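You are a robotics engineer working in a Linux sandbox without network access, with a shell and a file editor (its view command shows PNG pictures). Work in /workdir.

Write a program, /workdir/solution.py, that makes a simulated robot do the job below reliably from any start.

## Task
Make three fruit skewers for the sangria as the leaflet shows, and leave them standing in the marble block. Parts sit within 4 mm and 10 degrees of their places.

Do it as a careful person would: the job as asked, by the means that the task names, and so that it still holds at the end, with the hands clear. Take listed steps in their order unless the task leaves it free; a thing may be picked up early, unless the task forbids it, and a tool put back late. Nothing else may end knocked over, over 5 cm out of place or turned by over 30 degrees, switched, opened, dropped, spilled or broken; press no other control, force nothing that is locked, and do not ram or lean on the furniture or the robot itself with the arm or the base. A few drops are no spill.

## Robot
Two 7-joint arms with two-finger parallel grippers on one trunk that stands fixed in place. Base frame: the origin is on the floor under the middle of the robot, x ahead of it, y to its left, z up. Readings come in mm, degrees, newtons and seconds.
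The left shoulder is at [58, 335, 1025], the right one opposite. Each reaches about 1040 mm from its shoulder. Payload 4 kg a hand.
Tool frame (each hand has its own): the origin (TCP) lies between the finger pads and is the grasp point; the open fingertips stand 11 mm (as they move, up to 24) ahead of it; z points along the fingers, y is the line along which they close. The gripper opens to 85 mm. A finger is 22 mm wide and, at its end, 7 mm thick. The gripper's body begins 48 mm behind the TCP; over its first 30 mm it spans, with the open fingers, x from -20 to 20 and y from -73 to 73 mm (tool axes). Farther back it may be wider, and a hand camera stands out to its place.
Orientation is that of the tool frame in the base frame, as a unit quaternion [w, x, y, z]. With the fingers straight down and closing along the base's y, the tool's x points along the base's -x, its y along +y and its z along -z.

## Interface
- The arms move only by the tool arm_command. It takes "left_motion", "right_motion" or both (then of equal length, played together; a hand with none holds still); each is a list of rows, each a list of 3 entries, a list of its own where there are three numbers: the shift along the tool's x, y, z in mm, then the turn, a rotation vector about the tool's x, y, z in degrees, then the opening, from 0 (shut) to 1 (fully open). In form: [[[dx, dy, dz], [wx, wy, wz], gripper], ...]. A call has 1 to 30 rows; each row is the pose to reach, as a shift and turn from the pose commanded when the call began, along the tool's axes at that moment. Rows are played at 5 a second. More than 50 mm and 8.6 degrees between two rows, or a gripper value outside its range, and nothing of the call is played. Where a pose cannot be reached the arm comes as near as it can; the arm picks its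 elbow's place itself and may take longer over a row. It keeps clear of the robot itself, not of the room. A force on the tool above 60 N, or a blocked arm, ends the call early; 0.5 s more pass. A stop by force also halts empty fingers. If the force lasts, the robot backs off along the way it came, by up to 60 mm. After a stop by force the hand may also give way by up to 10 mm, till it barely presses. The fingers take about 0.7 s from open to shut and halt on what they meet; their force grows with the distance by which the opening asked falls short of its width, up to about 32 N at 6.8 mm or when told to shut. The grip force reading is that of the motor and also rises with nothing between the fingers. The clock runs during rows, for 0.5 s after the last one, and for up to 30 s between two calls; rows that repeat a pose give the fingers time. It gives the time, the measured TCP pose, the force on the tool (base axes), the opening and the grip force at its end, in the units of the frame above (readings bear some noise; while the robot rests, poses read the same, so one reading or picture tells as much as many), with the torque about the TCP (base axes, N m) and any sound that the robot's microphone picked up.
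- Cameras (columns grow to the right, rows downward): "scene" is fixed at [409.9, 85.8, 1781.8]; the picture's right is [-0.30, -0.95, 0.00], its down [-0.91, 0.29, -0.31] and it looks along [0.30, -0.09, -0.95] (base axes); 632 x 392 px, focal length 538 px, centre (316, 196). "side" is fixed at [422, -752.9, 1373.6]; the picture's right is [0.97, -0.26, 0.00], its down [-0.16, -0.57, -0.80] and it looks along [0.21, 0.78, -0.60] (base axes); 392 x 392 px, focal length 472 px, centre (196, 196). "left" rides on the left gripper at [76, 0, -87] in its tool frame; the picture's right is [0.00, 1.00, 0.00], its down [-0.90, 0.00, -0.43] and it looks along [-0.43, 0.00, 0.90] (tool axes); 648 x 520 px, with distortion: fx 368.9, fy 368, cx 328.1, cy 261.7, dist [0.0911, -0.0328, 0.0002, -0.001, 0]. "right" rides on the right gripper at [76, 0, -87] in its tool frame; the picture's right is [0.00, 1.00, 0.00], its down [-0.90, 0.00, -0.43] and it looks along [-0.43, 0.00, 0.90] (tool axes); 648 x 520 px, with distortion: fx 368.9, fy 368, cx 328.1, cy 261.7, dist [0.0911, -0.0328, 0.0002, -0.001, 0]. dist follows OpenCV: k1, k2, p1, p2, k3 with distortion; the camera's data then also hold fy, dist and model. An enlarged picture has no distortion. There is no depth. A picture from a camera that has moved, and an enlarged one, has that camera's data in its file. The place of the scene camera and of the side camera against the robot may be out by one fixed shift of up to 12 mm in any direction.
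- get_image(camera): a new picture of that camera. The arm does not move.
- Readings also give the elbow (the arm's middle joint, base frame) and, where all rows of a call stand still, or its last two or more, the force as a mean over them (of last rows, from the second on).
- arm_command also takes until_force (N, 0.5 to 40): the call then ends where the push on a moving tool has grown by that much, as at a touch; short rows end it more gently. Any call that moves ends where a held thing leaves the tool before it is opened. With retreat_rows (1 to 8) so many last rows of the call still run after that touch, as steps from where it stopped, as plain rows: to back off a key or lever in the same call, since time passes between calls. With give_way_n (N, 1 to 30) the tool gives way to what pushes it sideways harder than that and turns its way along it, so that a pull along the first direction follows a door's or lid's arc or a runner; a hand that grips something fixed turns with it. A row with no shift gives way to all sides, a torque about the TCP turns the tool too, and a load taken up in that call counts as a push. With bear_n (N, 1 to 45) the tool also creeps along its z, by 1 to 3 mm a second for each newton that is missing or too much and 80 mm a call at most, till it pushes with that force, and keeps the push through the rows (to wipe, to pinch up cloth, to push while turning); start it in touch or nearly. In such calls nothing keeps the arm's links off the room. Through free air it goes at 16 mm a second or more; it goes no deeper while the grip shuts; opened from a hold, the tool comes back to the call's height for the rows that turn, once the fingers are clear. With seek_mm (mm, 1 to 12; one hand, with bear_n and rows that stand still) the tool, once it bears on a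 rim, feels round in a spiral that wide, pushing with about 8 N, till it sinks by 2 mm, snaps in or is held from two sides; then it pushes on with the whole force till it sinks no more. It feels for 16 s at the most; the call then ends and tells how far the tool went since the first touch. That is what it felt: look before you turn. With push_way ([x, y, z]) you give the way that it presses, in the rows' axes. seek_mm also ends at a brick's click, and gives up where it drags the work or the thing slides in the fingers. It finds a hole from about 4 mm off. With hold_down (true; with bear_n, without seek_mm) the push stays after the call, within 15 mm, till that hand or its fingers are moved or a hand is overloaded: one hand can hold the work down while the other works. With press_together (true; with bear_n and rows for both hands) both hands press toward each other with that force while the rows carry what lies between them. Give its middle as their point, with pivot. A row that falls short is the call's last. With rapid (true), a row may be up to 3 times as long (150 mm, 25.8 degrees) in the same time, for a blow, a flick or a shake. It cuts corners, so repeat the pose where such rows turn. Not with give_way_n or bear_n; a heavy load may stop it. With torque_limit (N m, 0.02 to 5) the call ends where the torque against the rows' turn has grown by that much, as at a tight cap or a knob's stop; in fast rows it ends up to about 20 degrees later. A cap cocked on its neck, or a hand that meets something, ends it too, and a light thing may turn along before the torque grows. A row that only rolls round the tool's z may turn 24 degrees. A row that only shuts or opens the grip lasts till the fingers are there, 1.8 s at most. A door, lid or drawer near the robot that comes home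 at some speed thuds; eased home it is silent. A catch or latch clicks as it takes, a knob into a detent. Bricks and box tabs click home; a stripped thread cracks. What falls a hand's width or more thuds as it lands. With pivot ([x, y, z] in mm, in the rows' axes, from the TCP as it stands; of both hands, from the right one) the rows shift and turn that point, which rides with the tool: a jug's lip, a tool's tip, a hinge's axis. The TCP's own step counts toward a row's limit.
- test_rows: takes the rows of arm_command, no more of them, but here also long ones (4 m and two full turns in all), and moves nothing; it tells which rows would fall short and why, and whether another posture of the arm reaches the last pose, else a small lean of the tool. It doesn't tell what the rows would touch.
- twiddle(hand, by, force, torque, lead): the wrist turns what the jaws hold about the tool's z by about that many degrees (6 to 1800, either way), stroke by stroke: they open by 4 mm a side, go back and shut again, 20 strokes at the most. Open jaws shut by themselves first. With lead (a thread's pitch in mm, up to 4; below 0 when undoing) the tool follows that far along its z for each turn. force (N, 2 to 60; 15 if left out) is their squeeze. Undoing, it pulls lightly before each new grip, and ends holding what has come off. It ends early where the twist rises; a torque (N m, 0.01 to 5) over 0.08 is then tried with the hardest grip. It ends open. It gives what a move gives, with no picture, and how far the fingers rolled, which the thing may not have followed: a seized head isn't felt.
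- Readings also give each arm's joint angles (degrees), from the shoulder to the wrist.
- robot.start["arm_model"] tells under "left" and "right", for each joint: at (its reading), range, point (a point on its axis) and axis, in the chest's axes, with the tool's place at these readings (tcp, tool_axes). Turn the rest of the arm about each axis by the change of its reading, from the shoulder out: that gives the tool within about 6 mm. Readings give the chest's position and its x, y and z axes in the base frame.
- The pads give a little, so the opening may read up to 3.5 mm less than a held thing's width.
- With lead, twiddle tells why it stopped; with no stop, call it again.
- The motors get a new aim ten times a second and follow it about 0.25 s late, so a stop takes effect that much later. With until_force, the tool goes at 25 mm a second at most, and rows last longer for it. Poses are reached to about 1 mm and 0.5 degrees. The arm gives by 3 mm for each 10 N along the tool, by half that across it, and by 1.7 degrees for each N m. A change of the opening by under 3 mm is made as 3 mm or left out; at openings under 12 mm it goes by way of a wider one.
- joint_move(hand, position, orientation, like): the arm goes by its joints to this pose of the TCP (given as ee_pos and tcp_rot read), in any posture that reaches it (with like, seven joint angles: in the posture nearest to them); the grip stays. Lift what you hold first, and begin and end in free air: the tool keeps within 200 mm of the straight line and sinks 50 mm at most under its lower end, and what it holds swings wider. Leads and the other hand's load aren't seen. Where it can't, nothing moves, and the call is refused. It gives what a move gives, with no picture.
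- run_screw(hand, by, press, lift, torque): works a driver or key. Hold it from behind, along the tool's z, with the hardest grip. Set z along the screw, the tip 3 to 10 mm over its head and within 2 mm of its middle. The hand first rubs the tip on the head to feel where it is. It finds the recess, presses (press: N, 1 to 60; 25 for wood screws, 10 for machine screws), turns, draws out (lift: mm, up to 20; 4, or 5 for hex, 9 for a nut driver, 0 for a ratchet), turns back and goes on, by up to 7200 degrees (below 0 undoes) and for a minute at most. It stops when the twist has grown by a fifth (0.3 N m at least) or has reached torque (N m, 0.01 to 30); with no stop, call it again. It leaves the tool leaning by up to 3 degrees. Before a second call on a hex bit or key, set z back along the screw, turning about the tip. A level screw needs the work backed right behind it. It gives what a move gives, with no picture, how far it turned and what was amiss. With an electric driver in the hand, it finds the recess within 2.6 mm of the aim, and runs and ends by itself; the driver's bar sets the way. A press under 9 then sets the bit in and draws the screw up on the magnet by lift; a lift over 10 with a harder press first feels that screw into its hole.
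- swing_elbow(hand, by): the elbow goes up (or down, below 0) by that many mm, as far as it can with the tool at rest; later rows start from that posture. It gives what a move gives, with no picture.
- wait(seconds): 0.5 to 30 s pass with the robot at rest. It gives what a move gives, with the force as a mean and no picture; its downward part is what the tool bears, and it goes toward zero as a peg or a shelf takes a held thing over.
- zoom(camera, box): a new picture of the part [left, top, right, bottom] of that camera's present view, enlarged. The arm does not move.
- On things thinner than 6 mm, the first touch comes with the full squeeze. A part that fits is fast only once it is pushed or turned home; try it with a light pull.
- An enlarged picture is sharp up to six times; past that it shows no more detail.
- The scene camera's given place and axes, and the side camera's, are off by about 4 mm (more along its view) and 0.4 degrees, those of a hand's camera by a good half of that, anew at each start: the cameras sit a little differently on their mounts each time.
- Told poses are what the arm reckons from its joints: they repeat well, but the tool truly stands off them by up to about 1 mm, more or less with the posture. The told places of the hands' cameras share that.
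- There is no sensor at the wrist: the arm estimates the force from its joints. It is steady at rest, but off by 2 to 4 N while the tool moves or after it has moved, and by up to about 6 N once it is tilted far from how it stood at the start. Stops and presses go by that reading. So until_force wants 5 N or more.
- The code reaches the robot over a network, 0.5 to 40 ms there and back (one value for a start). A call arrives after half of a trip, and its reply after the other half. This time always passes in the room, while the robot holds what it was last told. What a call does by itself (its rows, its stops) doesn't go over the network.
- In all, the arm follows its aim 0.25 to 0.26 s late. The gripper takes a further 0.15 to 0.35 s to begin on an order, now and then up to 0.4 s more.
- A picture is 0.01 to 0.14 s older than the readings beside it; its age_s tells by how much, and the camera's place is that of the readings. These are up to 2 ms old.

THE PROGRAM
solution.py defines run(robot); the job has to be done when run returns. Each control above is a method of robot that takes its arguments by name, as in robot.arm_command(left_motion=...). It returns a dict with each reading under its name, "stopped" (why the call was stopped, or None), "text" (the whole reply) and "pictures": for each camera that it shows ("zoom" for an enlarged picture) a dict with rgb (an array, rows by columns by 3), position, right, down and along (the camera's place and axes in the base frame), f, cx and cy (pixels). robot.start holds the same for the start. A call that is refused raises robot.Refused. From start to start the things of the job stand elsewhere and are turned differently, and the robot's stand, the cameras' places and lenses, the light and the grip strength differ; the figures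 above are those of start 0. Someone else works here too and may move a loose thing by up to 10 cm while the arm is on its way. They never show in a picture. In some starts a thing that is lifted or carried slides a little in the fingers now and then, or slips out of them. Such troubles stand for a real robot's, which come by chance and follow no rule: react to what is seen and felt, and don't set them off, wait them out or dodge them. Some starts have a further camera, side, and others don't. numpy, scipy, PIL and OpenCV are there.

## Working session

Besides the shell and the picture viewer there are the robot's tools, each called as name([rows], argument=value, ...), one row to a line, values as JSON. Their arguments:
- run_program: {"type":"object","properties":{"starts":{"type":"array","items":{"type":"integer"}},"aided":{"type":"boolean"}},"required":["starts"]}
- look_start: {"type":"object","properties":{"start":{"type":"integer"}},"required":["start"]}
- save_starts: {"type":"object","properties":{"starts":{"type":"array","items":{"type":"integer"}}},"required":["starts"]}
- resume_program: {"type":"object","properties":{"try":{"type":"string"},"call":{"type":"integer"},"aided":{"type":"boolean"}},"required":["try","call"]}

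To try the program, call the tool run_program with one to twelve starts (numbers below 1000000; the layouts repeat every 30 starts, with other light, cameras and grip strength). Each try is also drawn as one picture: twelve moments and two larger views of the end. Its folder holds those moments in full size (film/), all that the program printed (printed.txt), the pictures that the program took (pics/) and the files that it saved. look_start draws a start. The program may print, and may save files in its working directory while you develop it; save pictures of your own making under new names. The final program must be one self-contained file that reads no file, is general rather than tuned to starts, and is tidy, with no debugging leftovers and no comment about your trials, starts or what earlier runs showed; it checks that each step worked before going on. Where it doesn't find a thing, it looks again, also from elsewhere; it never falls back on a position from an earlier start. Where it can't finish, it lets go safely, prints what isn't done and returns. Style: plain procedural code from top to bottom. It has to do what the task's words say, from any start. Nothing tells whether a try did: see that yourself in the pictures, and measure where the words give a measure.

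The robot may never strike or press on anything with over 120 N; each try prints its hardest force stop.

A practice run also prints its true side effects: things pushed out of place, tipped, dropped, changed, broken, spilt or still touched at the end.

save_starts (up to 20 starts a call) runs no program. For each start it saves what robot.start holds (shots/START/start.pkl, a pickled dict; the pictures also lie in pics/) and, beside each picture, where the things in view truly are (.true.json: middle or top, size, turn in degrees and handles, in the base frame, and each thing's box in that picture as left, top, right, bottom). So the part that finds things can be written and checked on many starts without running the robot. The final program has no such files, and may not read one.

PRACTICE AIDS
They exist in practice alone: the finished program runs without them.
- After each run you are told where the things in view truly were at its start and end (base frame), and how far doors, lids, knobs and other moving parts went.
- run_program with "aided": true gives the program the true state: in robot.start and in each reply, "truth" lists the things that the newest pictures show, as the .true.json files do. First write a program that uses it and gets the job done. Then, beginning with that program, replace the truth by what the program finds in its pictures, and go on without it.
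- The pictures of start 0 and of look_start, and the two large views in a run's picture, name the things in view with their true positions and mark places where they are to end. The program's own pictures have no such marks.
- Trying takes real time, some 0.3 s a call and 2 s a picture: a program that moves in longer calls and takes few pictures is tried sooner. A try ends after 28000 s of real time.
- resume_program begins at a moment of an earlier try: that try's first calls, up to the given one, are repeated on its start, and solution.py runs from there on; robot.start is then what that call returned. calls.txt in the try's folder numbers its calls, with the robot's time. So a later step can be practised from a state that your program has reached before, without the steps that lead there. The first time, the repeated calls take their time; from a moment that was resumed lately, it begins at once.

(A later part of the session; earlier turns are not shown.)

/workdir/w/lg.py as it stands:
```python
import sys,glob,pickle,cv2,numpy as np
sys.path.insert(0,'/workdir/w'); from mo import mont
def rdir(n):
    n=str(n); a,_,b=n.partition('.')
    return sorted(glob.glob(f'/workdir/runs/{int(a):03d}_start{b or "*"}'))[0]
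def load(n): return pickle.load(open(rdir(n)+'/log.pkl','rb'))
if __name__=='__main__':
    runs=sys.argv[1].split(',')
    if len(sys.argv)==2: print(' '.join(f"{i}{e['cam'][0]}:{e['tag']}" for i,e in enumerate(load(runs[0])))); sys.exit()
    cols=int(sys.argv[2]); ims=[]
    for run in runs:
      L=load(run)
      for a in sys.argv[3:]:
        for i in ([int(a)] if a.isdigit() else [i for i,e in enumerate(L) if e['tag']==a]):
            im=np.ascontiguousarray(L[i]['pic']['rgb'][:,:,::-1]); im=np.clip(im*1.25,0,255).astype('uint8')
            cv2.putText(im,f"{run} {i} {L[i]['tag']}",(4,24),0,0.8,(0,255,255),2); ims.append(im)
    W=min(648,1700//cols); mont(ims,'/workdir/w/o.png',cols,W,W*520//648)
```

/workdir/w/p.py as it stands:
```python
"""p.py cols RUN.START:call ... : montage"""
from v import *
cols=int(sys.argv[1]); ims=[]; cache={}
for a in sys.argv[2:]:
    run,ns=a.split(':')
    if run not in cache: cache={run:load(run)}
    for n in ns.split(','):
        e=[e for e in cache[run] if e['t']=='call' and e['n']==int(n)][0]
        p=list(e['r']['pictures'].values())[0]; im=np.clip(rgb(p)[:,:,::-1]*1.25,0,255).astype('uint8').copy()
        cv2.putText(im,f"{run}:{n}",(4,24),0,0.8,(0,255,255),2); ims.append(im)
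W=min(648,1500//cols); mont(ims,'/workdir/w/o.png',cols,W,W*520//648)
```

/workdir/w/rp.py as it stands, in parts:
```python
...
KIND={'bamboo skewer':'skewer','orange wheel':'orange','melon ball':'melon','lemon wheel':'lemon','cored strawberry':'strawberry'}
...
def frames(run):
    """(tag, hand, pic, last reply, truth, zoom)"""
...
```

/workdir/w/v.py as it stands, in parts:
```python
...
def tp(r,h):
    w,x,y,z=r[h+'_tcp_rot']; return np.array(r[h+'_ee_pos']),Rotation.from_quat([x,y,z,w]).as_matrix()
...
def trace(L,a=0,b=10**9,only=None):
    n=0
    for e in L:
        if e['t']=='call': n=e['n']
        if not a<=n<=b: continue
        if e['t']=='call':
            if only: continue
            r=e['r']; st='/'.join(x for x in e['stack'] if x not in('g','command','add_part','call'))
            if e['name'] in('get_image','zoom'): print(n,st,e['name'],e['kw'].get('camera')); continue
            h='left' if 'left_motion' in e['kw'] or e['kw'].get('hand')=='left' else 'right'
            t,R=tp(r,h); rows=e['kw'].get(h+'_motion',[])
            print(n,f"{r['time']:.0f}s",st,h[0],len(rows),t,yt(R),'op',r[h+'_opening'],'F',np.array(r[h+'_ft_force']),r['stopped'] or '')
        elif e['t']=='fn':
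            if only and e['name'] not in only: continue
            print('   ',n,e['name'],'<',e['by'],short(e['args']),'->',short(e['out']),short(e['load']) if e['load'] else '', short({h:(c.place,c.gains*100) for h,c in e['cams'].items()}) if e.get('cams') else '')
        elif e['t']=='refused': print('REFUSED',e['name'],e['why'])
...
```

```bash
cd /workdir/w; sed -i "s/r\['stopped'\] or ''/(r['stopped'] or '')[:48]/" v.py; python3 v.py 10.2 13 62 | grep -v choose_grasp | cut -c1-190
```

```text
13 30s pick/reach_for/travel/move r 17 [689.7  42.5 821.2] [-94.6 -21.9] op 29.6 F [1.7 0.2 0.5] 
14 pick/reach_for/look get_image right
    14 scan < reach_for (right) -> None  
15 33s pick/reach_for/move r 2 [689.8  43.3 809.1] [-93.4 -22.3] op 29.6 F [-0.5 -0.3  0.7] 
16 34s pick/reach_for/lower/move r 7 [689.4  44.  773.2] [-93.6 -21.9] op 29.6 F [1.6 1.9 2.1] 
    16 lower < reach_for (right, [689.7  43.1 774.3]) -> 773.20  
17 36s pick/reach_for/lower/move r 8 [690.1  42.9 766.5] [-93.5 -21.7] op 29.6 F [ 0.5 -1.6  2.2] stopped in row 7 (right hand): the force on the 
    17 lower < reach_for (right, [689.7  43.1 757.3], 770.28) -> 766.50  
18 37s pick/reach_for/move r 2 [689.2  43.1 767.6] [-93.6 -22.2] op 29.6 F [1.2 0.3 1.9] 
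19 pick/reach_for/look get_image right
    19 scan < reach_for (right) -> None  
    19 reach_for < pick (skewer) -> {thing:{kind:skewer, at:[691.  67. 740.], yaw:266.50}, hand:right, angles:[-93.5 -22. ], position:[689.7  43.1 767.7], opening:30, ground:741.38}  
20 40s pick/set_opening r 2 [689.2  43.1 767.4] [-93.6 -22.2] op 16.0 F [1.1 0.4 1.9] 
21 41s pick/move r 3 [688.9  43.2 809.4] [-93.4 -22.1] op 16.0 F [ 0.9  2.  -0.4] 
    21 pick < add_part (skewer) -> None (skewer, [-43.2  -0.   37.1]) 
22 46s stand_skewer/travel/move r 20 [609.2 -46.7 860.4] [-0.2 68. ] op 16.0 F [-1.2 -0.9  1. ] 
23 stand_skewer/look get_image right
    23 fit_edges < fit_block ((762.16, -9.48, 778.24, -0.49), (10, 10, 8, 3)) -> ([764.1  -9.4 776.9  -0.2], 0.88)  
    23 fit_block < stand_skewer () -> {top:[764.1  -9.4 776.9], yaw:-0.16}  
24 48s stand_skewer/move r 6 [687.   68.  858.9] [-0.3 68.2] op 16.0 F [-1.7 -1.1  1.5] 
25 49s stand_skewer/move r 3 [745.3  69.  854.9] [-0.3 67.7] op 16.0 F [-0.3 -0.6  2. ] 
26 50s stand_skewer/move r 3 [746.3  68.1 846.8] [-0.2 68. ] op 16.0 F [-1.3 -1.1  0.8] 
27 stand_skewer/aim_at_socket/look zoom right
    27 fit_edges < aim_at_socket ((0, 0), (2, 12), 0.20) -> ([0.1 5.4], 0.69)  
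    27 fit_edges < aim_at_socket ((0, 0), (4, 4)) -> ([-0.7 -0.3], 0.94)  
    27 aim_at_socket < stand_skewer (right, [764.3  68.6 776.9], (-0.16, 68.00)) -> [763.7  68.3 776.9] (skewer, [-38.2  -0.1  35. ]) 
28 51s stand_skewer/move r 3 [745.8  68.3 835.1] [-0.2 68.1] op 16.0 F [-0.7 -0.7  1.8] 
29 stand_skewer/aim_at_socket/look zoom right
    29 fit_edges < aim_at_socket ((0, 0), (2, 12), 0.20) -> ([ 0.  -0.1], 0.65)  
    29 fit_edges < aim_at_socket ((0, 0), (4, 4)) -> ([-0. -0.], 0.95)  
    29 aim_at_socket < stand_skewer (right, [763.7  68.3 776.9], (-0.16, 68.00)) -> [763.7  68.3 776.9] (skewer, [-38.3  -0.1  35.1]) 
30 52s stand_skewer/move r 2 [745.4  68.4 831. ] [-0.3 68.1] op 16.0 F [-1.6 -0.8  2.2] 
31 53s stand_skewer/move r 2 [745.   67.8 828.8] [ 0.2 67.8] op 16.0 F [ 0.9 -1.3  2.9] 
32 55s stand_skewer/lower/move r 15 [745.1  68.2 828.8] [ 0.2 67.8] op 16.0 F [-0.5 -1.7  4.5] stopped in row 5 (right hand): the force on the 
33 56s stand_skewer/lower/move r 15 [745.2  68.  828.6] [-0.3 68.1] op 16.0 F [-1.7 -0.8  2.3] stopped in row 5 (right hand): the force on the 
    33 lower < stand_skewer (right, [745.5  68.3 799.6], 809.55) -> 828.60 (skewer, [-38.3  -0.1  35.1]) 
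34 74s stand_skewer r 3 [744.3  67.1 825.7] [-0.9 68.6] op 16.0 F [-1.   0.2  7.4] 
35 75s stand_skewer/move r 4 [744.3  67.1 831.7] [ 1.  67.6] op 16.0 F [-0.2  0.2  0.5] 
36 stand_skewer/aim_at_socket/look zoom right
    36 fit_edges < aim_at_socket ((0, 0), (2, 12), 0.20) -> ([ 0.6 -5.1], 0.82)  
    36 fit_edges < aim_at_socket ((0, 0), (4, 4)) -> ([-0.4 -0.5], 0.83)  
    36 aim_at_socket < stand_skewer (right, [763.7  68.3 776.9], (-0.16, 68.00)) -> [763.3  67.8 776.9] (skewer, [-43.   -0.7  37. ]) 
37 76s stand_skewer/move r 2 [744.6  67.8 836. ] [-0.1 67.8] op 16.0 F [-1.4 -0.1  1.4] 
38 77s stand_skewer/move r 2 [745.   67.5 833.7] [ 0.  67.7] op 16.0 F [-2.6  0.4  1.9] 
39 79s stand_skewer/lower/move r 15 [745.1  67.3 825.5] [-0.3 68.4] op 16.0 F [-0.6  0.8  2.4] stopped in row 9 (right hand): the force on the 
40 81s stand_skewer/lower/move r 11 [745.1  67.4 825.4] [-0.3 68.5] op 16.0 F [-1.   0.4  2. ] stopped in row 5 (right hand): the force on the 
    40 lower < stand_skewer (right, [745.   67.2 804.6], 814.61) -> 825.40 (skewer, [-43.   -0.7  37. ]) 
41 98s stand_skewer r 3 [746.2  68.4 823.7] [ 0.8 68.4] op 16.0 F [-4.9 -2.6 10.7] 
42 99s stand_skewer/move r 4 [746.1  68.7 836.7] [-0.1 67.6] op 16.0 F [-0.5 -1.3  0.5] 
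43 stand_skewer/aim_at_socket/look zoom right
    43 fit_edges < aim_at_socket ((0, 0), (2, 12), 0.20) -> ([-0.8 -9.9], 0.82)  
    43 fit_edges < aim_at_socket ((0, 0), (4, 4)) -> ([-0.2 -0.6], 0.83)  
    43 aim_at_socket < stand_skewer (right, [763.3  67.8 776.9], (-0.16, 68.00)) -> [763.1  67.2 776.9] (skewer, [-52.1   0.1  40.8]) 
44 100s stand_skewer/move r 2 [744.1  67.  844.9] [-0.1 68. ] op 16.0 F [0.7 0.6 1.5] 
45 101s stand_skewer/move r 2 [745.6  67.4 844. ] [-0.2 68. ] op 16.0 F [-0.5 -0.4  2.6] 
46 105s stand_skewer/lower/move r 15 [745.2  67.6 823.5] [-0.2 68.7] op 16.0 F [-2.6 -0.6  2.4] stopped in row 15 (right hand): the force on the
    46 lower < stand_skewer (right, [744.8  67.4 814.5], 824.47) -> 823.50 (skewer, [-52.1   0.1  40.8]) 
47 105s stand_skewer/let_go/move r 1 [745.5  67.6 823.9] [-0.3 67.8] op 16.0 F [ 2.  -0.3  1. ] 
48 107s stand_skewer/let_go/set_opening r 2 [744.9  67.6 823.8] [-0.3 67.7] op 29.9 F [-1.8 -1.9  2.4] 
49 108s stand_skewer/let_go/move r 4 [694.1  66.8 854. ] [-0.3 67.7] op 29.9 F [ 0.8 -0.2  3.6] 
50 109s in_place/travel/move r 3 [657.4  70.1 857.7] [-0.1 55.4] op 29.9 F [-1.   0.5 -0.1] 
51 in_place/look get_image right
    51 in_place < add_part (skewer, 0) -> True  
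52 114s pick/reach_for/use/park/travel/move r 11 [ 560.5 -329.5  999.4] [40. 20.] op 29.9 F [1.2 0.8 1.3] 
53 118s pick/reach_for/use/park r 0 [ 560.  -329.9  999.9] [40.1 20.1] op 29.9 F [-0.1  0.4  1. ] 
54 123s pick/reach_for/travel/move l 22 [637.4  -3.  821.5] [ 98.6 -22.2] op 30.3 F [ 0.7 -1.   0. ] 
55 pick/reach_for/look get_image left
    55 scan < reach_for (left) -> None  
56 126s pick/reach_for/move l 2 [638.3  -7.  807.9] [ 97.9 -21.7] op 30.3 F [1.9 0.3 0.7] 
57 128s pick/reach_for/lower/move l 7 [639.3  -7.5 775. ] [ 98.  -22.1] op 30.3 F [ 0.7 -0.8  1.1] 
    57 lower < reach_for (left, [639.   -7.3 774.3]) -> 775.00  
58 130s pick/reach_for/lower/move l 9 [639.4  -7.5 765.9] [ 98.  -22.1] op 30.3 F [2.  1.1 3.5] stopped in row 8 (left hand): the force on the t
    58 lower < reach_for (left, [639.   -7.3 757.3], 770.28) -> 765.90  
59 131s pick/reach_for/move l 2 [638.4  -7.  767.4] [ 98.  -21.7] op 30.3 F [ 1.6 -0.4  1.9] 
60 pick/reach_for/look get_image left
    60 scan < reach_for (left) -> None  
    60 reach_for < pick (skewer) -> {thing:{kind:skewer, at:[642. -28. 740.], yaw:98.00}, hand:left, angles:[ 98. -22.], position:[639.   -7.3 767.1], opening:30, ground:740.78}  
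61 134s pick/set_opening l 2 [638.4  -7.  767.2] [ 97.9 -21.7] op 16.0 F [ 1.6 -0.4  1.9] 
62 135s pick/move l 3 [638.5  -7.3 808.6] [ 98.  -22.1] op 16.0 F [ 1.3 -0.2  0.6] 
    62 pick < add_part (skewer) -> None (skewer, [-40.8   0.   36.1]) 
```

```bash
cd /workdir/w; python3 v.py 10.2 104 165 | grep -v choose_grasp | cut -c1-190
```

```text
104 215s stand_skewer r 3 [740.8 -88.7 808.5] [-1.9 69.4] op 16.0 F [2.  3.3 7.1] 
105 215s stand_skewer/let_go/move r 1 [740.6 -89.6 809.2] [ 0.4 68.1] op 16.0 F [2.4 2.6 6.7] 
106 217s stand_skewer/let_go/set_opening r 2 [740.6 -89.4 809.2] [ 0.5 68.1] op 29.9 F [-2.2 -1.4  1.2] 
107 218s stand_skewer/let_go/move r 4 [687.2 -90.6 833.3] [-0.4 66.9] op 29.9 F [ 0.8 -2.5  2. ] 
108 220s in_place/travel/move r 3 [656.7 -86.9 858.2] [-0.8 55. ] op 29.9 F [ 0.1 -1.4  0.7] 
109 in_place/look get_image right
    109 in_place < add_part (skewer, 2) -> True  
110 222s pick/reach_for/travel/move r 10 [ 598.4 -227.   826.1] [49.9 40. ] op 68.0 F [ 0.8 -0.9  1.1] 
111 pick/reach_for/look get_image right
    111 scan < reach_for (right) -> None  
112 225s pick/reach_for/move r 2 [ 597.9 -227.4  813.5] [50.3 39.9] op 68.0 F [0.8 0.  2.3] 
113 227s pick/reach_for/lower/move r 7 [ 597.3 -226.2  779.9] [49.9 39.9] op 68.0 F [-1.2  0.8  2.7] 
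    113 lower < reach_for (right, [ 597.9 -226.9  779.5]) -> 779.90  
114 229s pick/reach_for/lower/move r 9 [ 598.7 -227.1  769.3] [50.  40.2] op 68.0 F [-0.1 -0.8  3.9] stopped in row 9 (right hand): the force on the 
    114 lower < reach_for (right, [ 597.9 -226.9  762.5], 775.47) -> 769.30  
115 230s pick/reach_for/move r 2 [ 597.5 -226.3  772.7] [50.  39.7] op 68.0 F [1.  1.1 1.6] 
116 pick/reach_for/look get_image right
    116 scan < reach_for (right) -> None  
    116 reach_for < pick (orange) -> {thing:{kind:orange, at:[ 602. -223.  749.], yaw:0.00}, hand:right, angles:[50 40], position:[ 597.9 -226.9  772.9], opening:68, ground:750.44}  
117 233s pick/set_opening r 2 [ 597.7 -226.6  773. ] [50.1 39.8] op 51.7 F [-0.7  0.1  0.4] 
118 234s pick/move r 3 [ 597.9 -226.2  815.4] [49.9 40.3] op 51.7 F [-0.1 -0.5  0.8] 
    118 pick < add_part (orange) -> None (orange, [-10.2   0.   20.9]) 
119 237s thread_fruit/travel/move r 12 [641.9  69.1 813.5] [-0.6 39.8] op 51.7 F [ 0.   0.2 -0.9] 
120 239s thread_fruit/move r 6 [642.1  68.7 958.2] [-0.5 39.9] op 51.7 F [-1.2 -1.3  0.5] 
121 241s thread_fruit/move r 5 [712.5  69.2 958.3] [-0.5 39.9] op 51.7 F [-0.9  0.2 -0.7] 
122 thread_fruit/look zoom right
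    122 find_tip < thread_fruit ([762.8  68.5 923.2], 11) -> None  
123 242s thread_fruit/move r 3 [718.4  69.6 957.2] [-0.5 40.2] op 51.7 F [-2.  -0.2  0.5] 
124 thread_fruit/look zoom right
    124 find_tip < thread_fruit ([762.8  68.5 923.2], 11) -> None  
125 243s thread_fruit/move r 3 [702.7  68.8 958.3] [-0.5 39.8] op 51.7 F [-0.3 -1.1  1.3] 
126 thread_fruit/look zoom right
    126 find_tip < thread_fruit ([762.8  68.5 923.2], 11) -> [752.9  70.1 923.2]  
127 244s thread_fruit/move r 3 [746.8  70.3 957.5] [-0.5 40.1] op 51.7 F [-0.5  0.3  1.4] 
128 246s thread_fruit/aim_at_pin/move r 3 [747.8  70.9 954.6] [-0.5 39.8] op 51.7 F [-1.8 -0.6  1.1] 
129 thread_fruit/aim_at_pin/look zoom right
    129 fit_edges < fit_bore ([753.3  70.9 932. ], (7, 5, 6)) -> ([754.7  70.9 926.3], 0.81)  
    129 fit_bore < aim_at_pin (orange, [753.3  70.9 932. ]) -> [754.7  70.9 926.3]  
    129 find_tip < aim_at_pin ([754.8  70.9 923.2], 3) -> None  
130 247s thread_fruit/aim_at_pin/move r 3 [745.8  69.7 960.9] [-0.5 40.3] op 51.7 F [ 0.3  0.2 -0.2] 
131 thread_fruit/aim_at_pin/look zoom right
    131 fit_edges < fit_bore ([753.   69.5 932.7], (7, 5, 6)) -> ([753.4  69.4 931.6], 0.80)  
    131 fit_bore < aim_at_pin (orange, [753.   69.5 932.7]) -> [753.4  69.4 931.6]  
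    131 find_tip < aim_at_pin ([753.8  69.3 923.2], 3) -> None  
    131 aim_at_pin < thread_fruit (right, [752.9  70.1 923.2], (-0.49, 40)) -> [752.9  70.1 923.2] (orange, [-13.2   0.   27.2]) 
132 248s thread_fruit/move r 1 [745.8  70.4 957.6] [-0.4 40.1] op 51.7 F [-1.4 -1.   1.2] 
133 250s thread_fruit/lower/move r 11 [746.1  70.8 946.7] [-0.5 40. ] op 51.7 F [-1.6 -0.8  1.8] stopped in row 11 (right hand): the force on the
134 252s thread_fruit/lower/move r 6 [745.5  69.7 946.8] [-0.5 39.9] op 51.7 F [-1.1 -1.1  2.7] stopped in row 5 (right hand): the force on the 
    134 lower < thread_fruit (right, [745.5  70.2 936.5]) -> 946.80 (orange, [-13.2   0.   27.2]) 
135 253s thread_fruit/move r 2 [745.1  70.6 962.7] [-0.5 39.9] op 51.7 F [ 0.  -1.5  1. ] 
136 254s thread_fruit/aim_at_pin/move r 3 [746.   69.8 961.3] [-0.4 39.9] op 51.7 F [-2.3 -2.2  1.5] 
137 thread_fruit/aim_at_pin/look zoom right
    137 fit_edges < fit_bore ([753.4  69.7 932. ], (7, 5, 6)) -> ([753.5  69.6 931.6], 0.80)  
    137 fit_bore < aim_at_pin (orange, [753.4  69.7 932. ]) -> [753.5  69.6 931.6]  
    137 find_tip < aim_at_pin ([753.8  69.6 923.2], 3) -> None  
    137 aim_at_pin < thread_fruit (right, [752.9  70.1 923.2], (-0.49, 40)) -> [752.9  70.1 923.2] (orange, [-13.3   0.1  27.6]) 
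138 255s thread_fruit/move r 1 [745.2  70.9 958. ] [-0.4 40.2] op 51.7 F [-0.6 -0.1  1.3] 
139 258s thread_fruit/lower/move r 11 [745.2  69.8 945.8] [-0.4 40.4] op 51.3 F [ 0.2 -2.   0. ] stopped in row 11 (right hand): the force on the
140 259s thread_fruit/lower/move r 5 [745.5  70.6 946.1] [-1.  40.1] op 51.7 F [-2.1 -2.1  2.4] stopped in row 5 (right hand): the force on the 
    140 lower < thread_fruit (right, [745.4  70.3 936.9]) -> 946.10 (orange, [-13.3   0.1  27.6]) 
141 260s thread_fruit/move r 2 [744.8  69.8 962.2] [-0.3 39.3] op 51.3 F [-0.6 -0.1 -0.5] 
142 261s thread_fruit/aim_at_pin/move r 3 [745.9  70.1 962.3] [-0.5 40. ] op 51.3 F [-1.1  0.3 -0.6] 
143 thread_fruit/aim_at_pin/look zoom right
    143 fit_edges < fit_bore ([753.4  69.9 932.6], (7, 5, 6)) -> ([752.9  70.  933.4], 0.85)  
    143 fit_bore < aim_at_pin (orange, [753.4  69.9 932.6]) -> [752.9  70.  933.4]  
    143 find_tip < aim_at_pin ([753.3  69.9 923.2], 3) -> None  
    143 aim_at_pin < thread_fruit (right, [752.9  70.1 923.2], (-0.49, 40)) -> [752.9  70.1 923.2] (orange, [-13.2   0.   26.6]) 
144 262s thread_fruit/move r 1 [745.4  70.6 957.7] [-0.4 40.2] op 51.3 F [-1.3 -0.8  0. ] 
145 265s thread_fruit/lower/move r 11 [746.5  70.8 945.7] [-0.4 40.4] op 51.3 F [-0.8 -1.8  0.4] stopped in row 10 (right hand): the force on the
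146 266s thread_fruit/lower/move r 5 [747.   70.1 945.8] [-0.4 40.2] op 51.3 F [-1.4 -1.2  3.4] stopped in row 4 (right hand): the force on the 
    146 lower < thread_fruit (right, [745.9  70.2 936.2]) -> 945.80 (orange, [-13.2   0.   26.6]) 
147 267s thread_fruit/move r 2 [745.6  69.8 962.1] [-0.5 39.7] op 51.3 F [-0.4 -2.2  1.6] 
148 268s recover/recover/move r 1 [744.7  70.3 961.9] [-0.4 39.8] op 51.3 F [-0.7 -1.8  0.7] 
149 270s recover/recover/put_down/travel/move r 7 [619.8  -0.4 960.4] [49.7 40. ] op 51.7 F [-0.3 -1.5  1.3] 
150 272s recover/recover/put_down/travel/move r 7 [619.6   0.6 807.7] [49.8 40.1] op 51.3 F [ 1.4 -1.1  1.6] 
151 276s recover/recover/put_down/lower/move r 18 [621.4   1.3 763.6] [50.2 40.4] op 50.3 F [ 0.2 -0.6  2.6] stopped in row 18 (right hand): the force on the
    151 lower < put_down (right, [620.    0.  754.6], 768.65) -> 763.60 (orange, [-13.2   0.   26.6]) 
152 278s recover/recover/put_down/set_opening r 2 [620.8  -0.  763.6] [50.4 39.8] op 68.3 F [-0.7  0.3  2.3] 
153 279s recover/recover/put_down/move r 3 [620.3   0.  818.8] [49.8 40. ] op 68.3 F [ 0.9 -0.6 -0.4] 
154 281s in_place/travel/move r 8 [658.5  69.3 858.4] [-0.4 55.1] op 68.3 F [ 1.5 -1.4  1.2] 
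155 in_place/look get_image right
    155 in_place < add_part (orange, 0) -> False  
156 284s survey/use/park/travel/move r 11 [ 558.8 -329.5 1000.8] [40.2 20. ] op 68.3 F [0.4 0.3 0.7] 
157 286s survey/set_opening l 2 [559.9 329.9 999.5] [-40.   19.8] op 85.3 F [0.9 0.  0.1] 
158 288s survey/travel/move l 8 [ 629.7  274.9 1000.7] [-0.1 25.8] op 85.3 F [ 1.8 -1.2  0.9] 
159 survey/look get_image left
160 290s survey/travel/move l 9 [640.1  -0.3 959.9] [ 0.  25.7] op 85.3 F [0.9 0.2 0.5] 
161 survey/look get_image left
    161 fit_edges < fit_block ((759.00, -11.00, 778.00, 0.00), (10, 10, 8, 3)) -> ([761.6 -10.2 776.9  -0.9], 0.75)  
    161 fit_block < find_block () -> {top:[761.6 -10.2 776.9], yaw:-0.86}  
162 294s survey/use/park/travel/move l 9 [560.9 329.4 999.9] [-40.   19.7] op 85.3 F [0.8 0.5 2.9] 
163 295s survey/set_opening r 2 [ 559.1 -329.6 1000.3] [40.  19.8] op 85.3 F [ 0.6 -1.   2.1] 
164 298s survey/travel/move r 8 [ 630.4 -275.1 1000.7] [-0.1 25.7] op 85.3 F [-1.3 -0.2  1.8] 
165 survey/look get_image right
```

```bash
cd /workdir/w; python3 p.py 3 10.2:27,29,36,43,51,122,126,129,155; python3 - <<'E'
from rp import *
st,F=frames('10.2')
for f in F:
    if f.n in(27,29,36,43,51,122,126,129,155): print(f.n,[(t['centre'],t['tilt']) for t in f.truth if 'skewer' in t['name'] and t['centre'][2]>800 and t['centre'][1]>30],[(t['centre'],t['tilt']) for t in f.truth if 'orange' in t['name'] and t['centre'][2]>800])
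E
```

```text
27 [([765.0, 67.0, 876.0], 0)] []
29 [([765.0, 67.0, 865.0], 0)] []
36 [([762.0, 67.0, 846.0], 0)] []
43 [([765.0, 68.0, 853.0], 2)] []
51 [([762.0, 66.0, 840.0], 0)] []
122 [([762.0, 66.0, 840.0], 0)] [([719.0, 69.0, 940.0], 1)]
126 [([762.0, 66.0, 840.0], 0)] [([709.0, 68.0, 940.0], 1)]
129 [([762.0, 66.0, 840.0], 0)] [([754.0, 70.0, 936.0], 1)]
155 [([762.0, 67.0, 840.0], 0)] []
```

View /workdir/w/o.png

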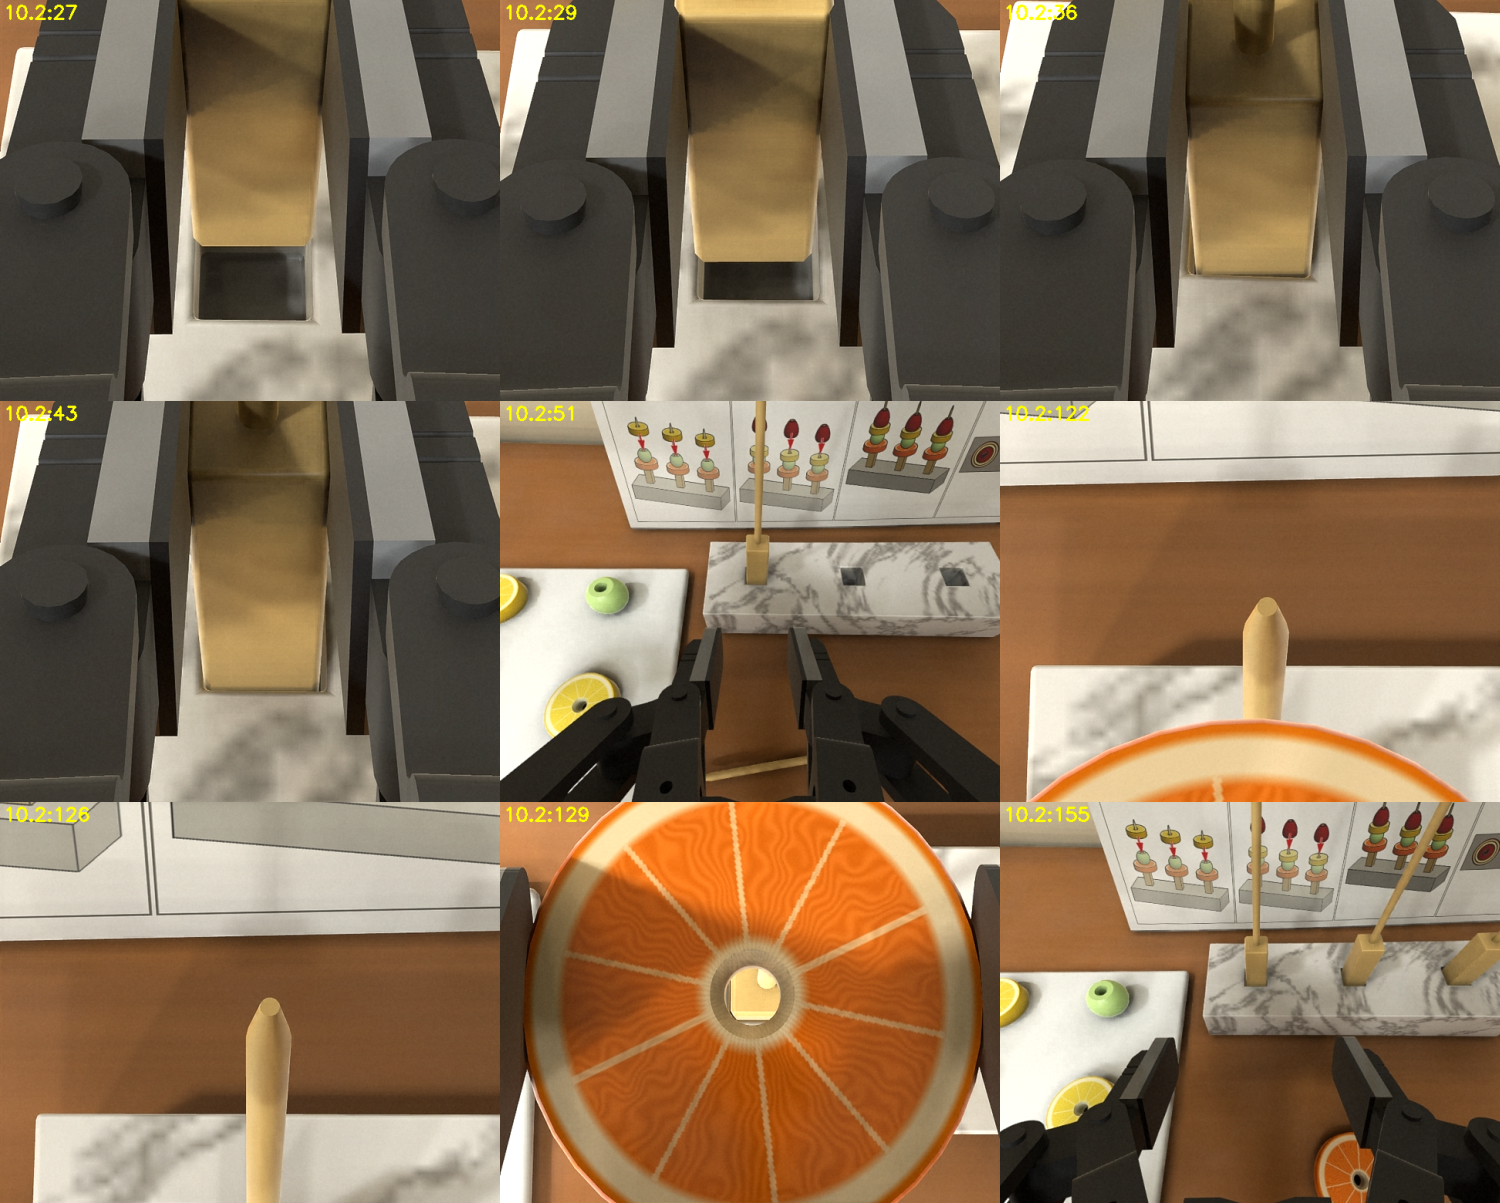

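```bash
cd /workdir/w; timeout 100 python3 - <<'E'
from v import *
L=load('10.2')
for e in L:
    if e['t']=='call' and e['n'] in(34,41,104):
        print(e['n'],[l for l in e['r']['text'].split('\n') if not l.startswith(('left_','right_','chest','time','right joints'))],{k:v for k,v in e['kw'].items() if 'motion' not in k})
    if e['t']=='call' and 26<=e['n']<=48: print(e['n'],e['r'].get('right_ee_pos'),[(t['centre'],t['tilt']) for t in e['r']['truth'] if 'skewer' in t['name'] and t['centre'][2]>800])
E
python3 v.py 10.2 63 104 | grep -v choose_grasp | cut -c1-170 | grep -v "pick\|park\|in_place\|zoom\|get_image"
```

```text
26 [746.3, 68.1, 846.8] [([765.0, 67.0, 876.0], 0)]
27 None [([765.0, 67.0, 876.0], 0)]
28 [745.8, 68.3, 835.1] [([765.0, 67.0, 865.0], 0)]
29 None [([765.0, 67.0, 865.0], 0)]
30 [745.4, 68.4, 831.0] [([764.0, 68.0, 861.0], 0)]
31 [745.0, 67.8, 828.8] [([764.0, 67.0, 841.0], 1)]
32 [745.1, 68.2, 828.8] [([765.0, 68.0, 841.0], 2)]
33 [745.2, 68.0, 828.6] [([765.0, 67.0, 841.0], 2)]
34 ['the right tool went since the first touch: [-0.7, -0.8, -2.7]'] {'bear_n': 8, 'seek_mm': 3, 'push_way': [np.float64(-0.9276914622570817), np.float64(0.003357146425538293), np.float64(0.37333266723285186)]}
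34 [744.3, 67.1, 825.7] [([763.0, 66.0, 840.0], 1)]
35 [744.3, 67.1, 831.7] [([762.0, 67.0, 846.0], 0)]
36 None [([762.0, 67.0, 846.0], 0)]
37 [744.6, 67.8, 836.0] [([763.0, 67.0, 851.0], 0)]
38 [745.0, 67.5, 833.7] [([763.0, 67.0, 848.0], 0)]
39 [745.1, 67.3, 825.5] [([764.0, 67.0, 841.0], 0)]
40 [745.1, 67.4, 825.4] [([764.0, 67.0, 841.0], 0)]
41 ['the right tool went since the first touch: [1.3, 1.0, -1.9]'] {'bear_n': 8, 'seek_mm': 3, 'push_way': [np.float64(-0.9303670874187985), np.float64(-0.0010550441300182034), np.float64(0.36662783518132575)]}
41 [746.2, 68.4, 823.7] [([765.0, 68.0, 841.0], 2)]
42 [746.1, 68.7, 836.7] [([765.0, 68.0, 853.0], 2)]
43 None [([765.0, 68.0, 853.0], 2)]
44 [744.1, 67.0, 844.9] [([763.0, 66.0, 862.0], 2)]
45 [745.6, 67.4, 844.0] [([764.0, 67.0, 861.0], 1)]
46 [745.2, 67.6, 823.5] [([763.0, 67.0, 841.0], 1)]
47 [745.5, 67.6, 823.9] [([764.0, 67.0, 841.0], 1)]
48 [744.9, 67.6, 823.8] [([762.0, 66.0, 840.0], 0)]
104 ['the right tool went since the first touch: [-0.9, 0.0, -2.0]'] {'bear_n': 8, 'seek_mm': 3, 'push_way': [np.float64(-0.9287333064750735), np.float64(-0.0010676658205981526), np.float64(0.3707469562027085)]}
63 140s stand_skewer/travel/move l 20 [608.6  31.1 856.9] [-0.9 68.2] op 16.0 F [ 3.5 -3.   2.6] 
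    64 fit_edges < fit_block ((761.57, -10.40, 777.27, -0.86), (10, 10, 8, 3)) -> ([763.6 -10.8 776.9  -0.7], 0.83)  
    64 fit_block < stand_skewer () -> {top:[763.6 -10.8 776.9], yaw:-0.73}  
65 141s stand_skewer/move l 4 [685.9  -9.5 856.4] [-0.8 67.7] op 16.0 F [ 0.2 -1.6  3. ] 
66 142s stand_skewer/move l 3 [745.6 -10.7 852.3] [-0.8 68.2] op 16.0 F [ 0.4 -2.5  3.2] 
67 144s stand_skewer/move l 3 [745.2 -10.6 844.1] [-0.8 67.8] op 16.0 F [ 1.6 -5.4  2.7] 
    68 fit_edges < aim_at_socket ((0, 0), (2, 12), 0.20) -> ([0.  2.3], 0.72)  
    68 fit_edges < aim_at_socket ((0, 0), (4, 4)) -> ([-1.6 -0.7], 0.95)  
    68 aim_at_socket < stand_skewer (left, [763.6 -10.8 776.9], (-0.73, 68.00)) -> [762.  -11.5 776.9] (skewer, [-38.7  -0.   35.2]) 
69 145s stand_skewer/move l 3 [743.5 -11.6 835.6] [-0.6 68.2] op 16.0 F [-0.4 -3.2  0.4] 
    70 fit_edges < aim_at_socket ((0, 0), (2, 12), 0.20) -> ([ 0.6 -0.1], 0.70)  
    70 fit_edges < aim_at_socket ((0, 0), (4, 4)) -> ([-0.2 -0.3], 0.92)  
    70 aim_at_socket < stand_skewer (left, [762.  -11.5 776.9], (-0.73, 68.00)) -> [761.8 -11.8 776.9] (skewer, [-38.7  -0.6  35.3]) 
71 146s stand_skewer/move l 2 [743.6 -12.2 831.8] [-0.7 68.1] op 16.0 F [ 0.  -3.3  1.2] 
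72 147s stand_skewer/move l 2 [743.8 -11.6 829. ] [-0.7 67.8] op 16.0 F [ 1.4 -2.6  0.6] 
73 148s stand_skewer/lower/move l 15 [743.2 -11.6 826.1] [-0.6 68. ] op 16.0 F [ 0.3 -2.6  2.9] stopped in row 5 (left hand): the force on the t
74 151s stand_skewer/lower/move l 14 [743.4 -11.5 809.9] [-0.5 67.7] op 16.0 F [-0.4  0.2  4.4] stopped in row 12 (left hand): the force on the 
    74 lower < stand_skewer (left, [743.6 -12.2 800. ], 810.02) -> 809.90 (skewer, [-38.7  -0.6  35.3]) 
75 152s stand_skewer/let_go/move l 1 [743.1 -11.6 809.6] [-0.9 68.3] op 16.0 F [-1.1  0.9  2.8] 
76 154s stand_skewer/let_go/set_opening l 2 [743.8 -12.9 809.9] [-0.9 68.3] op 29.9 F [ 1.4 -0.4  2.5] 
77 155s stand_skewer/let_go/move l 4 [692.8 -10.2 841.7] [-0.9 68. ] op 29.9 F [ 0.6 -2.9  1.3] 
    83 scan < reach_for (right) -> None  
    85 lower < reach_for (right, [582.7 -15.8 774.3]) -> 774.00  
    86 lower < reach_for (right, [582.7 -15.8 757.3], 770.28) -> 766.40  
    88 scan < reach_for (right) -> None  
91 185s stand_skewer/travel/move r 19 [608.5 -46.9 858.3] [-0.4 68.2] op 16.0 F [-1.5  0.1  0.2] 
    92 fit_edges < fit_block ((762.16, -9.48, 778.24, -0.49), (10, 10, 8, 3)) -> ([764.1  -9.2 777.3  -0.1], 0.72)  
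    92 fit_block < stand_skewer () -> {top:[764.1  -9.2 777.3], yaw:-0.12}  
93 187s stand_skewer/move r 4 [686.7 -87.1 856.7] [ 0.  67.6] op 16.0 F [-0.6 -0.9  3. ] 
94 188s stand_skewer/move r 3 [745.5 -88.5 854.1] [-0.1 68.2] op 16.0 F [-1.8 -0.6  0.5] 
95 189s stand_skewer/move r 3 [746.  -86.7 845. ] [-0.1 68.2] op 16.0 F [-1.9 -0.5  1.7] 
    96 fit_edges < aim_at_socket ((0, 0), (2, 12), 0.20) -> ([-0.6  5.2], 0.68)  
    96 fit_edges < aim_at_socket ((0, 0), (4, 4)) -> ([-3.2 -1.9], 0.93)  
    96 aim_at_socket < stand_skewer (right, [763.9 -87.2 777.3], (-0.12, 68.00)) -> [760.7 -89.1 777.3] (skewer, [-36.8   0.5  34.5]) 
97 190s stand_skewer/move r 3 [742.3 -88.9 835.2] [-0.2 67.6] op 16.0 F [-0.6 -0.3  3.1] 
    98 fit_edges < aim_at_socket ((0, 0), (2, 12), 0.20) -> ([ 1.1 -0.4], 0.71)  
    98 fit_edges < aim_at_socket ((0, 0), (4, 4)) -> ([-0.2  1.1], 0.90)  
    98 aim_at_socket < stand_skewer (right, [760.7 -89.1 777.3], (-0.12, 68.00)) -> [760.6 -88.  777.3] (skewer, [-37.2  -0.5  34.6]) 
99 191s stand_skewer/move r 2 [742.  -87.3 829.7] [-0.1 68.2] op 16.0 F [-1.2 -0.7  1.2] 
100 192s stand_skewer/move r 2 [742.  -88.5 828.8] [ 0.1 67.6] op 16.0 F [-2.3  2.6  4.6] 
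101 193s stand_skewer/lower/move r 16 [741.6 -89.  827.8] [-0.3 67.8] op 16.0 F [0.3 0.6 1.3] stopped in row 4 (right hand): the force on the 
102 196s stand_skewer/lower/move r 15 [741.6 -88.5 811. ] [-0.1 68. ] op 16.0 F [-3.8  1.   5.1] stopped in row 11 (right hand): the force on the
103 198s stand_skewer/lower/move r 7 [741.6 -88.7 810.9] [-0.3 68.2] op 16.0 F [-2.1 -1.1  3.4] stopped in row 5 (right hand): the force on the 
    103 lower < stand_skewer (right, [742.4 -88.5 798.8], 808.78) -> 810.90 (skewer, [-37.2  -0.5  34.6]) 
104 215s stand_skewer r 3 [740.8 -88.7 808.5] [-1.9 69.4] op 16.0 F [2.  3.3 7.1] 
```

```bash
cd /workdir/w; cat > h.py <<'E'
"""in-hand history of the carried thing from truth: prints first pose and every change"""
from rp import *
def history(run,thr=2.2):
    L=load(run); ref=None; last=L[0]['r']; prev=None
    for e in L:
        if e['t']!='call' or e['name'] in('get_image','zoom') or not e['r'].get('truth'): continue
        r=e['r']; h='left' if 'left_motion' in e['kw'] or e['kw'].get('hand')=='left' else 'right'
        rows=e['kw'].get(h+'_motion')
        if not rows or rows[-1][2]>0: ref=None; continue
        t,R=tp(r,h); T=[x for x in r['truth'] if x['name'] in KIND and (ref is None or x['name']==ref[0])]
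        if not T: continue
        x=min(T,key=lambda x:np.linalg.norm(x['centre']-(t if ref is None else t+R@ref[1]))); p=(x['centre']-t)@R
        st='/'.join(s for s in e['stack'] if s not in('g','command','add_part','call'))
        if ref is None: ref=(x['name'],p,r['time'])
        elif np.linalg.norm(p-ref[1])>thr:
            print(run,e['n'],f"{r['time']:.0f}s (+{r['time']-ref[2]:.0f})",st,KIND[x['name']],'moved in hand',R@(p-ref[1]),'tilt',x['tilt'],'op',r[h+'_opening'],(r['stopped'] or '')[:40]); ref=(x['name'],p,ref[2])
if __name__=='__main__':
    for r in sys.argv[1].split(','): history(r)
E
python3 h.py 10.2; python3 v.py 10.2 178 200 | grep -v choose_grasp | cut -c1-170 | grep -v "pick\|park\|in_place\|zoom\|get_image"
```

```text
10.2 31 53s (+13) stand_skewer/move skewer moved in hand [ -0.4  -0.7 -18. ] tilt 1 op 16.0 
10.2 35 75s (+35) stand_skewer/move skewer moved in hand [-1.4  0.4  2.2] tilt 0 op 16.0 
10.2 41 98s (+58) stand_skewer skewer moved in hand [ 1.3 -0.2  2.7] tilt 2 op 16.0 
10.2 91 185s (+6) stand_skewer/travel/move skewer moved in hand [ 0.1 -0.4 -2.2] tilt 0 op 16.0 
178 324s thread_fruit/travel/move l 7 [641.2  71.  804.8] [-0.7 40.1] op 51.3 F [ 0.5 -3.9  1.9] 
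179 326s thread_fruit/move l 6 [639.6  68.7 955. ] [-0.8 39.9] op 51.3 F [ 2.  -0.4  1.3] 
180 328s thread_fruit/move l 5 [710.2  68.  954.7] [-0.8 40.1] op 50.7 F [ 1.4 -0.8  1.8] 
    181 find_tip < thread_fruit ([762.7  67.8 921.9], 11) -> None  
182 329s thread_fruit/move l 3 [716.7  68.2 954.7] [-0.8 40.1] op 50.7 F [ 0.6 -2.   2.3] 
    183 find_tip < thread_fruit ([762.7  67.8 921.9], 11) -> None  
184 330s thread_fruit/move l 3 [701.1  69.2 954.1] [-0.9 40. ] op 50.7 F [ 2.1 -0.4  0.4] 
    185 find_tip < thread_fruit ([762.7  67.8 921.9], 11) -> [752.6  69.8 921.9]  
186 331s thread_fruit/move l 3 [744.6  69.7 954.2] [-0.9 39.8] op 50.7 F [-0.5 -1.3  2.3] 
187 332s thread_fruit/aim_at_pin/move l 3 [745.1  69.5 952.6] [-1.  40.1] op 50.7 F [ 0.3 -1.9  1.6] 
    188 fit_edges < fit_bore ([752.7  69.5 932. ], (7, 5, 6)) -> ([756.2  69.3 924.4], 0.78)  
    188 fit_bore < aim_at_pin (orange, [752.7  69.5 932. ]) -> [756.2  69.3 924.4]  
    188 find_tip < aim_at_pin ([756.3  69.2 921.9], 3) -> None  
189 334s thread_fruit/aim_at_pin/move l 3 [741.5  70.5 958.9] [-0.9 39.9] op 50.7 F [ 2.5 -1.6  2.5] 
    190 fit_edges < fit_bore ([752.4  70.  930.6], (7, 5, 6)) -> ([752.4  70.2 930.3], 0.80)  
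    190 fit_bore < aim_at_pin (orange, [752.4  70.  930.6]) -> [752.4  70.2 930.3]  
    190 find_tip < aim_at_pin ([752.9  70.  921.9], 3) -> None  
    190 aim_at_pin < thread_fruit (left, [752.6  69.8 921.9], (-0.86, 40)) -> [752.6  69.8 921.9] (orange, [-10.    0.1  29. ]) 
191 335s thread_fruit/move l 1 [742.4  69.8 955.3] [-0.9 39.9] op 50.7 F [1.  0.8 1.5] 
192 337s thread_fruit/lower/move l 11 [741.6  69.  946. ] [-1.  40.5] op 50.7 F [-1.1  0.4  3. ] stopped in row 8 (left hand): the force on the t
193 338s thread_fruit/lower/move l 6 [741.8  71.3 936.1] [-0.4 39.6] op 50.0 F [-0.3 -1.7  2.9] 
    193 lower < thread_fruit (left, [741.7  70.1 934.5]) -> 936.10 (orange, [-10.    0.1  29. ]) 
194 342s thread_fruit/lower/move l 17 [739.1  70.1 852.1] [-1. 40.] op 50.0 F [-2.9 -1.3  4.1] 
    194 lower < thread_fruit (left, [741.7  70.1 853.5]) -> 852.10 (orange, [-10.    0.1  29. ]) 
195 344s thread_fruit/lower/move l 7 [741.7  70.2 839.3] [-1.  40.2] op 50.0 F [-4.8  0.3  5. ] 
    195 lower < thread_fruit (left, [741.7  70.1 838.5], 850.51) -> 839.30 (orange, [-10.    0.1  29. ]) 
196 345s thread_fruit/let_go/move l 1 [741.5  70.3 839.4] [-1.  39.9] op 50.0 F [-4.   0.3  4.7] 
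197 347s thread_fruit/let_go/set_opening l 2 [741.3  70.1 838.9] [-1.  39.9] op 68.0 F [ 0.  -1.8  2.7] 
198 348s thread_fruit/let_go/move l 5 [708.7  71.  891.7] [-1.  39.9] op 68.0 F [ 0.8 -0.3  1.2] 
```

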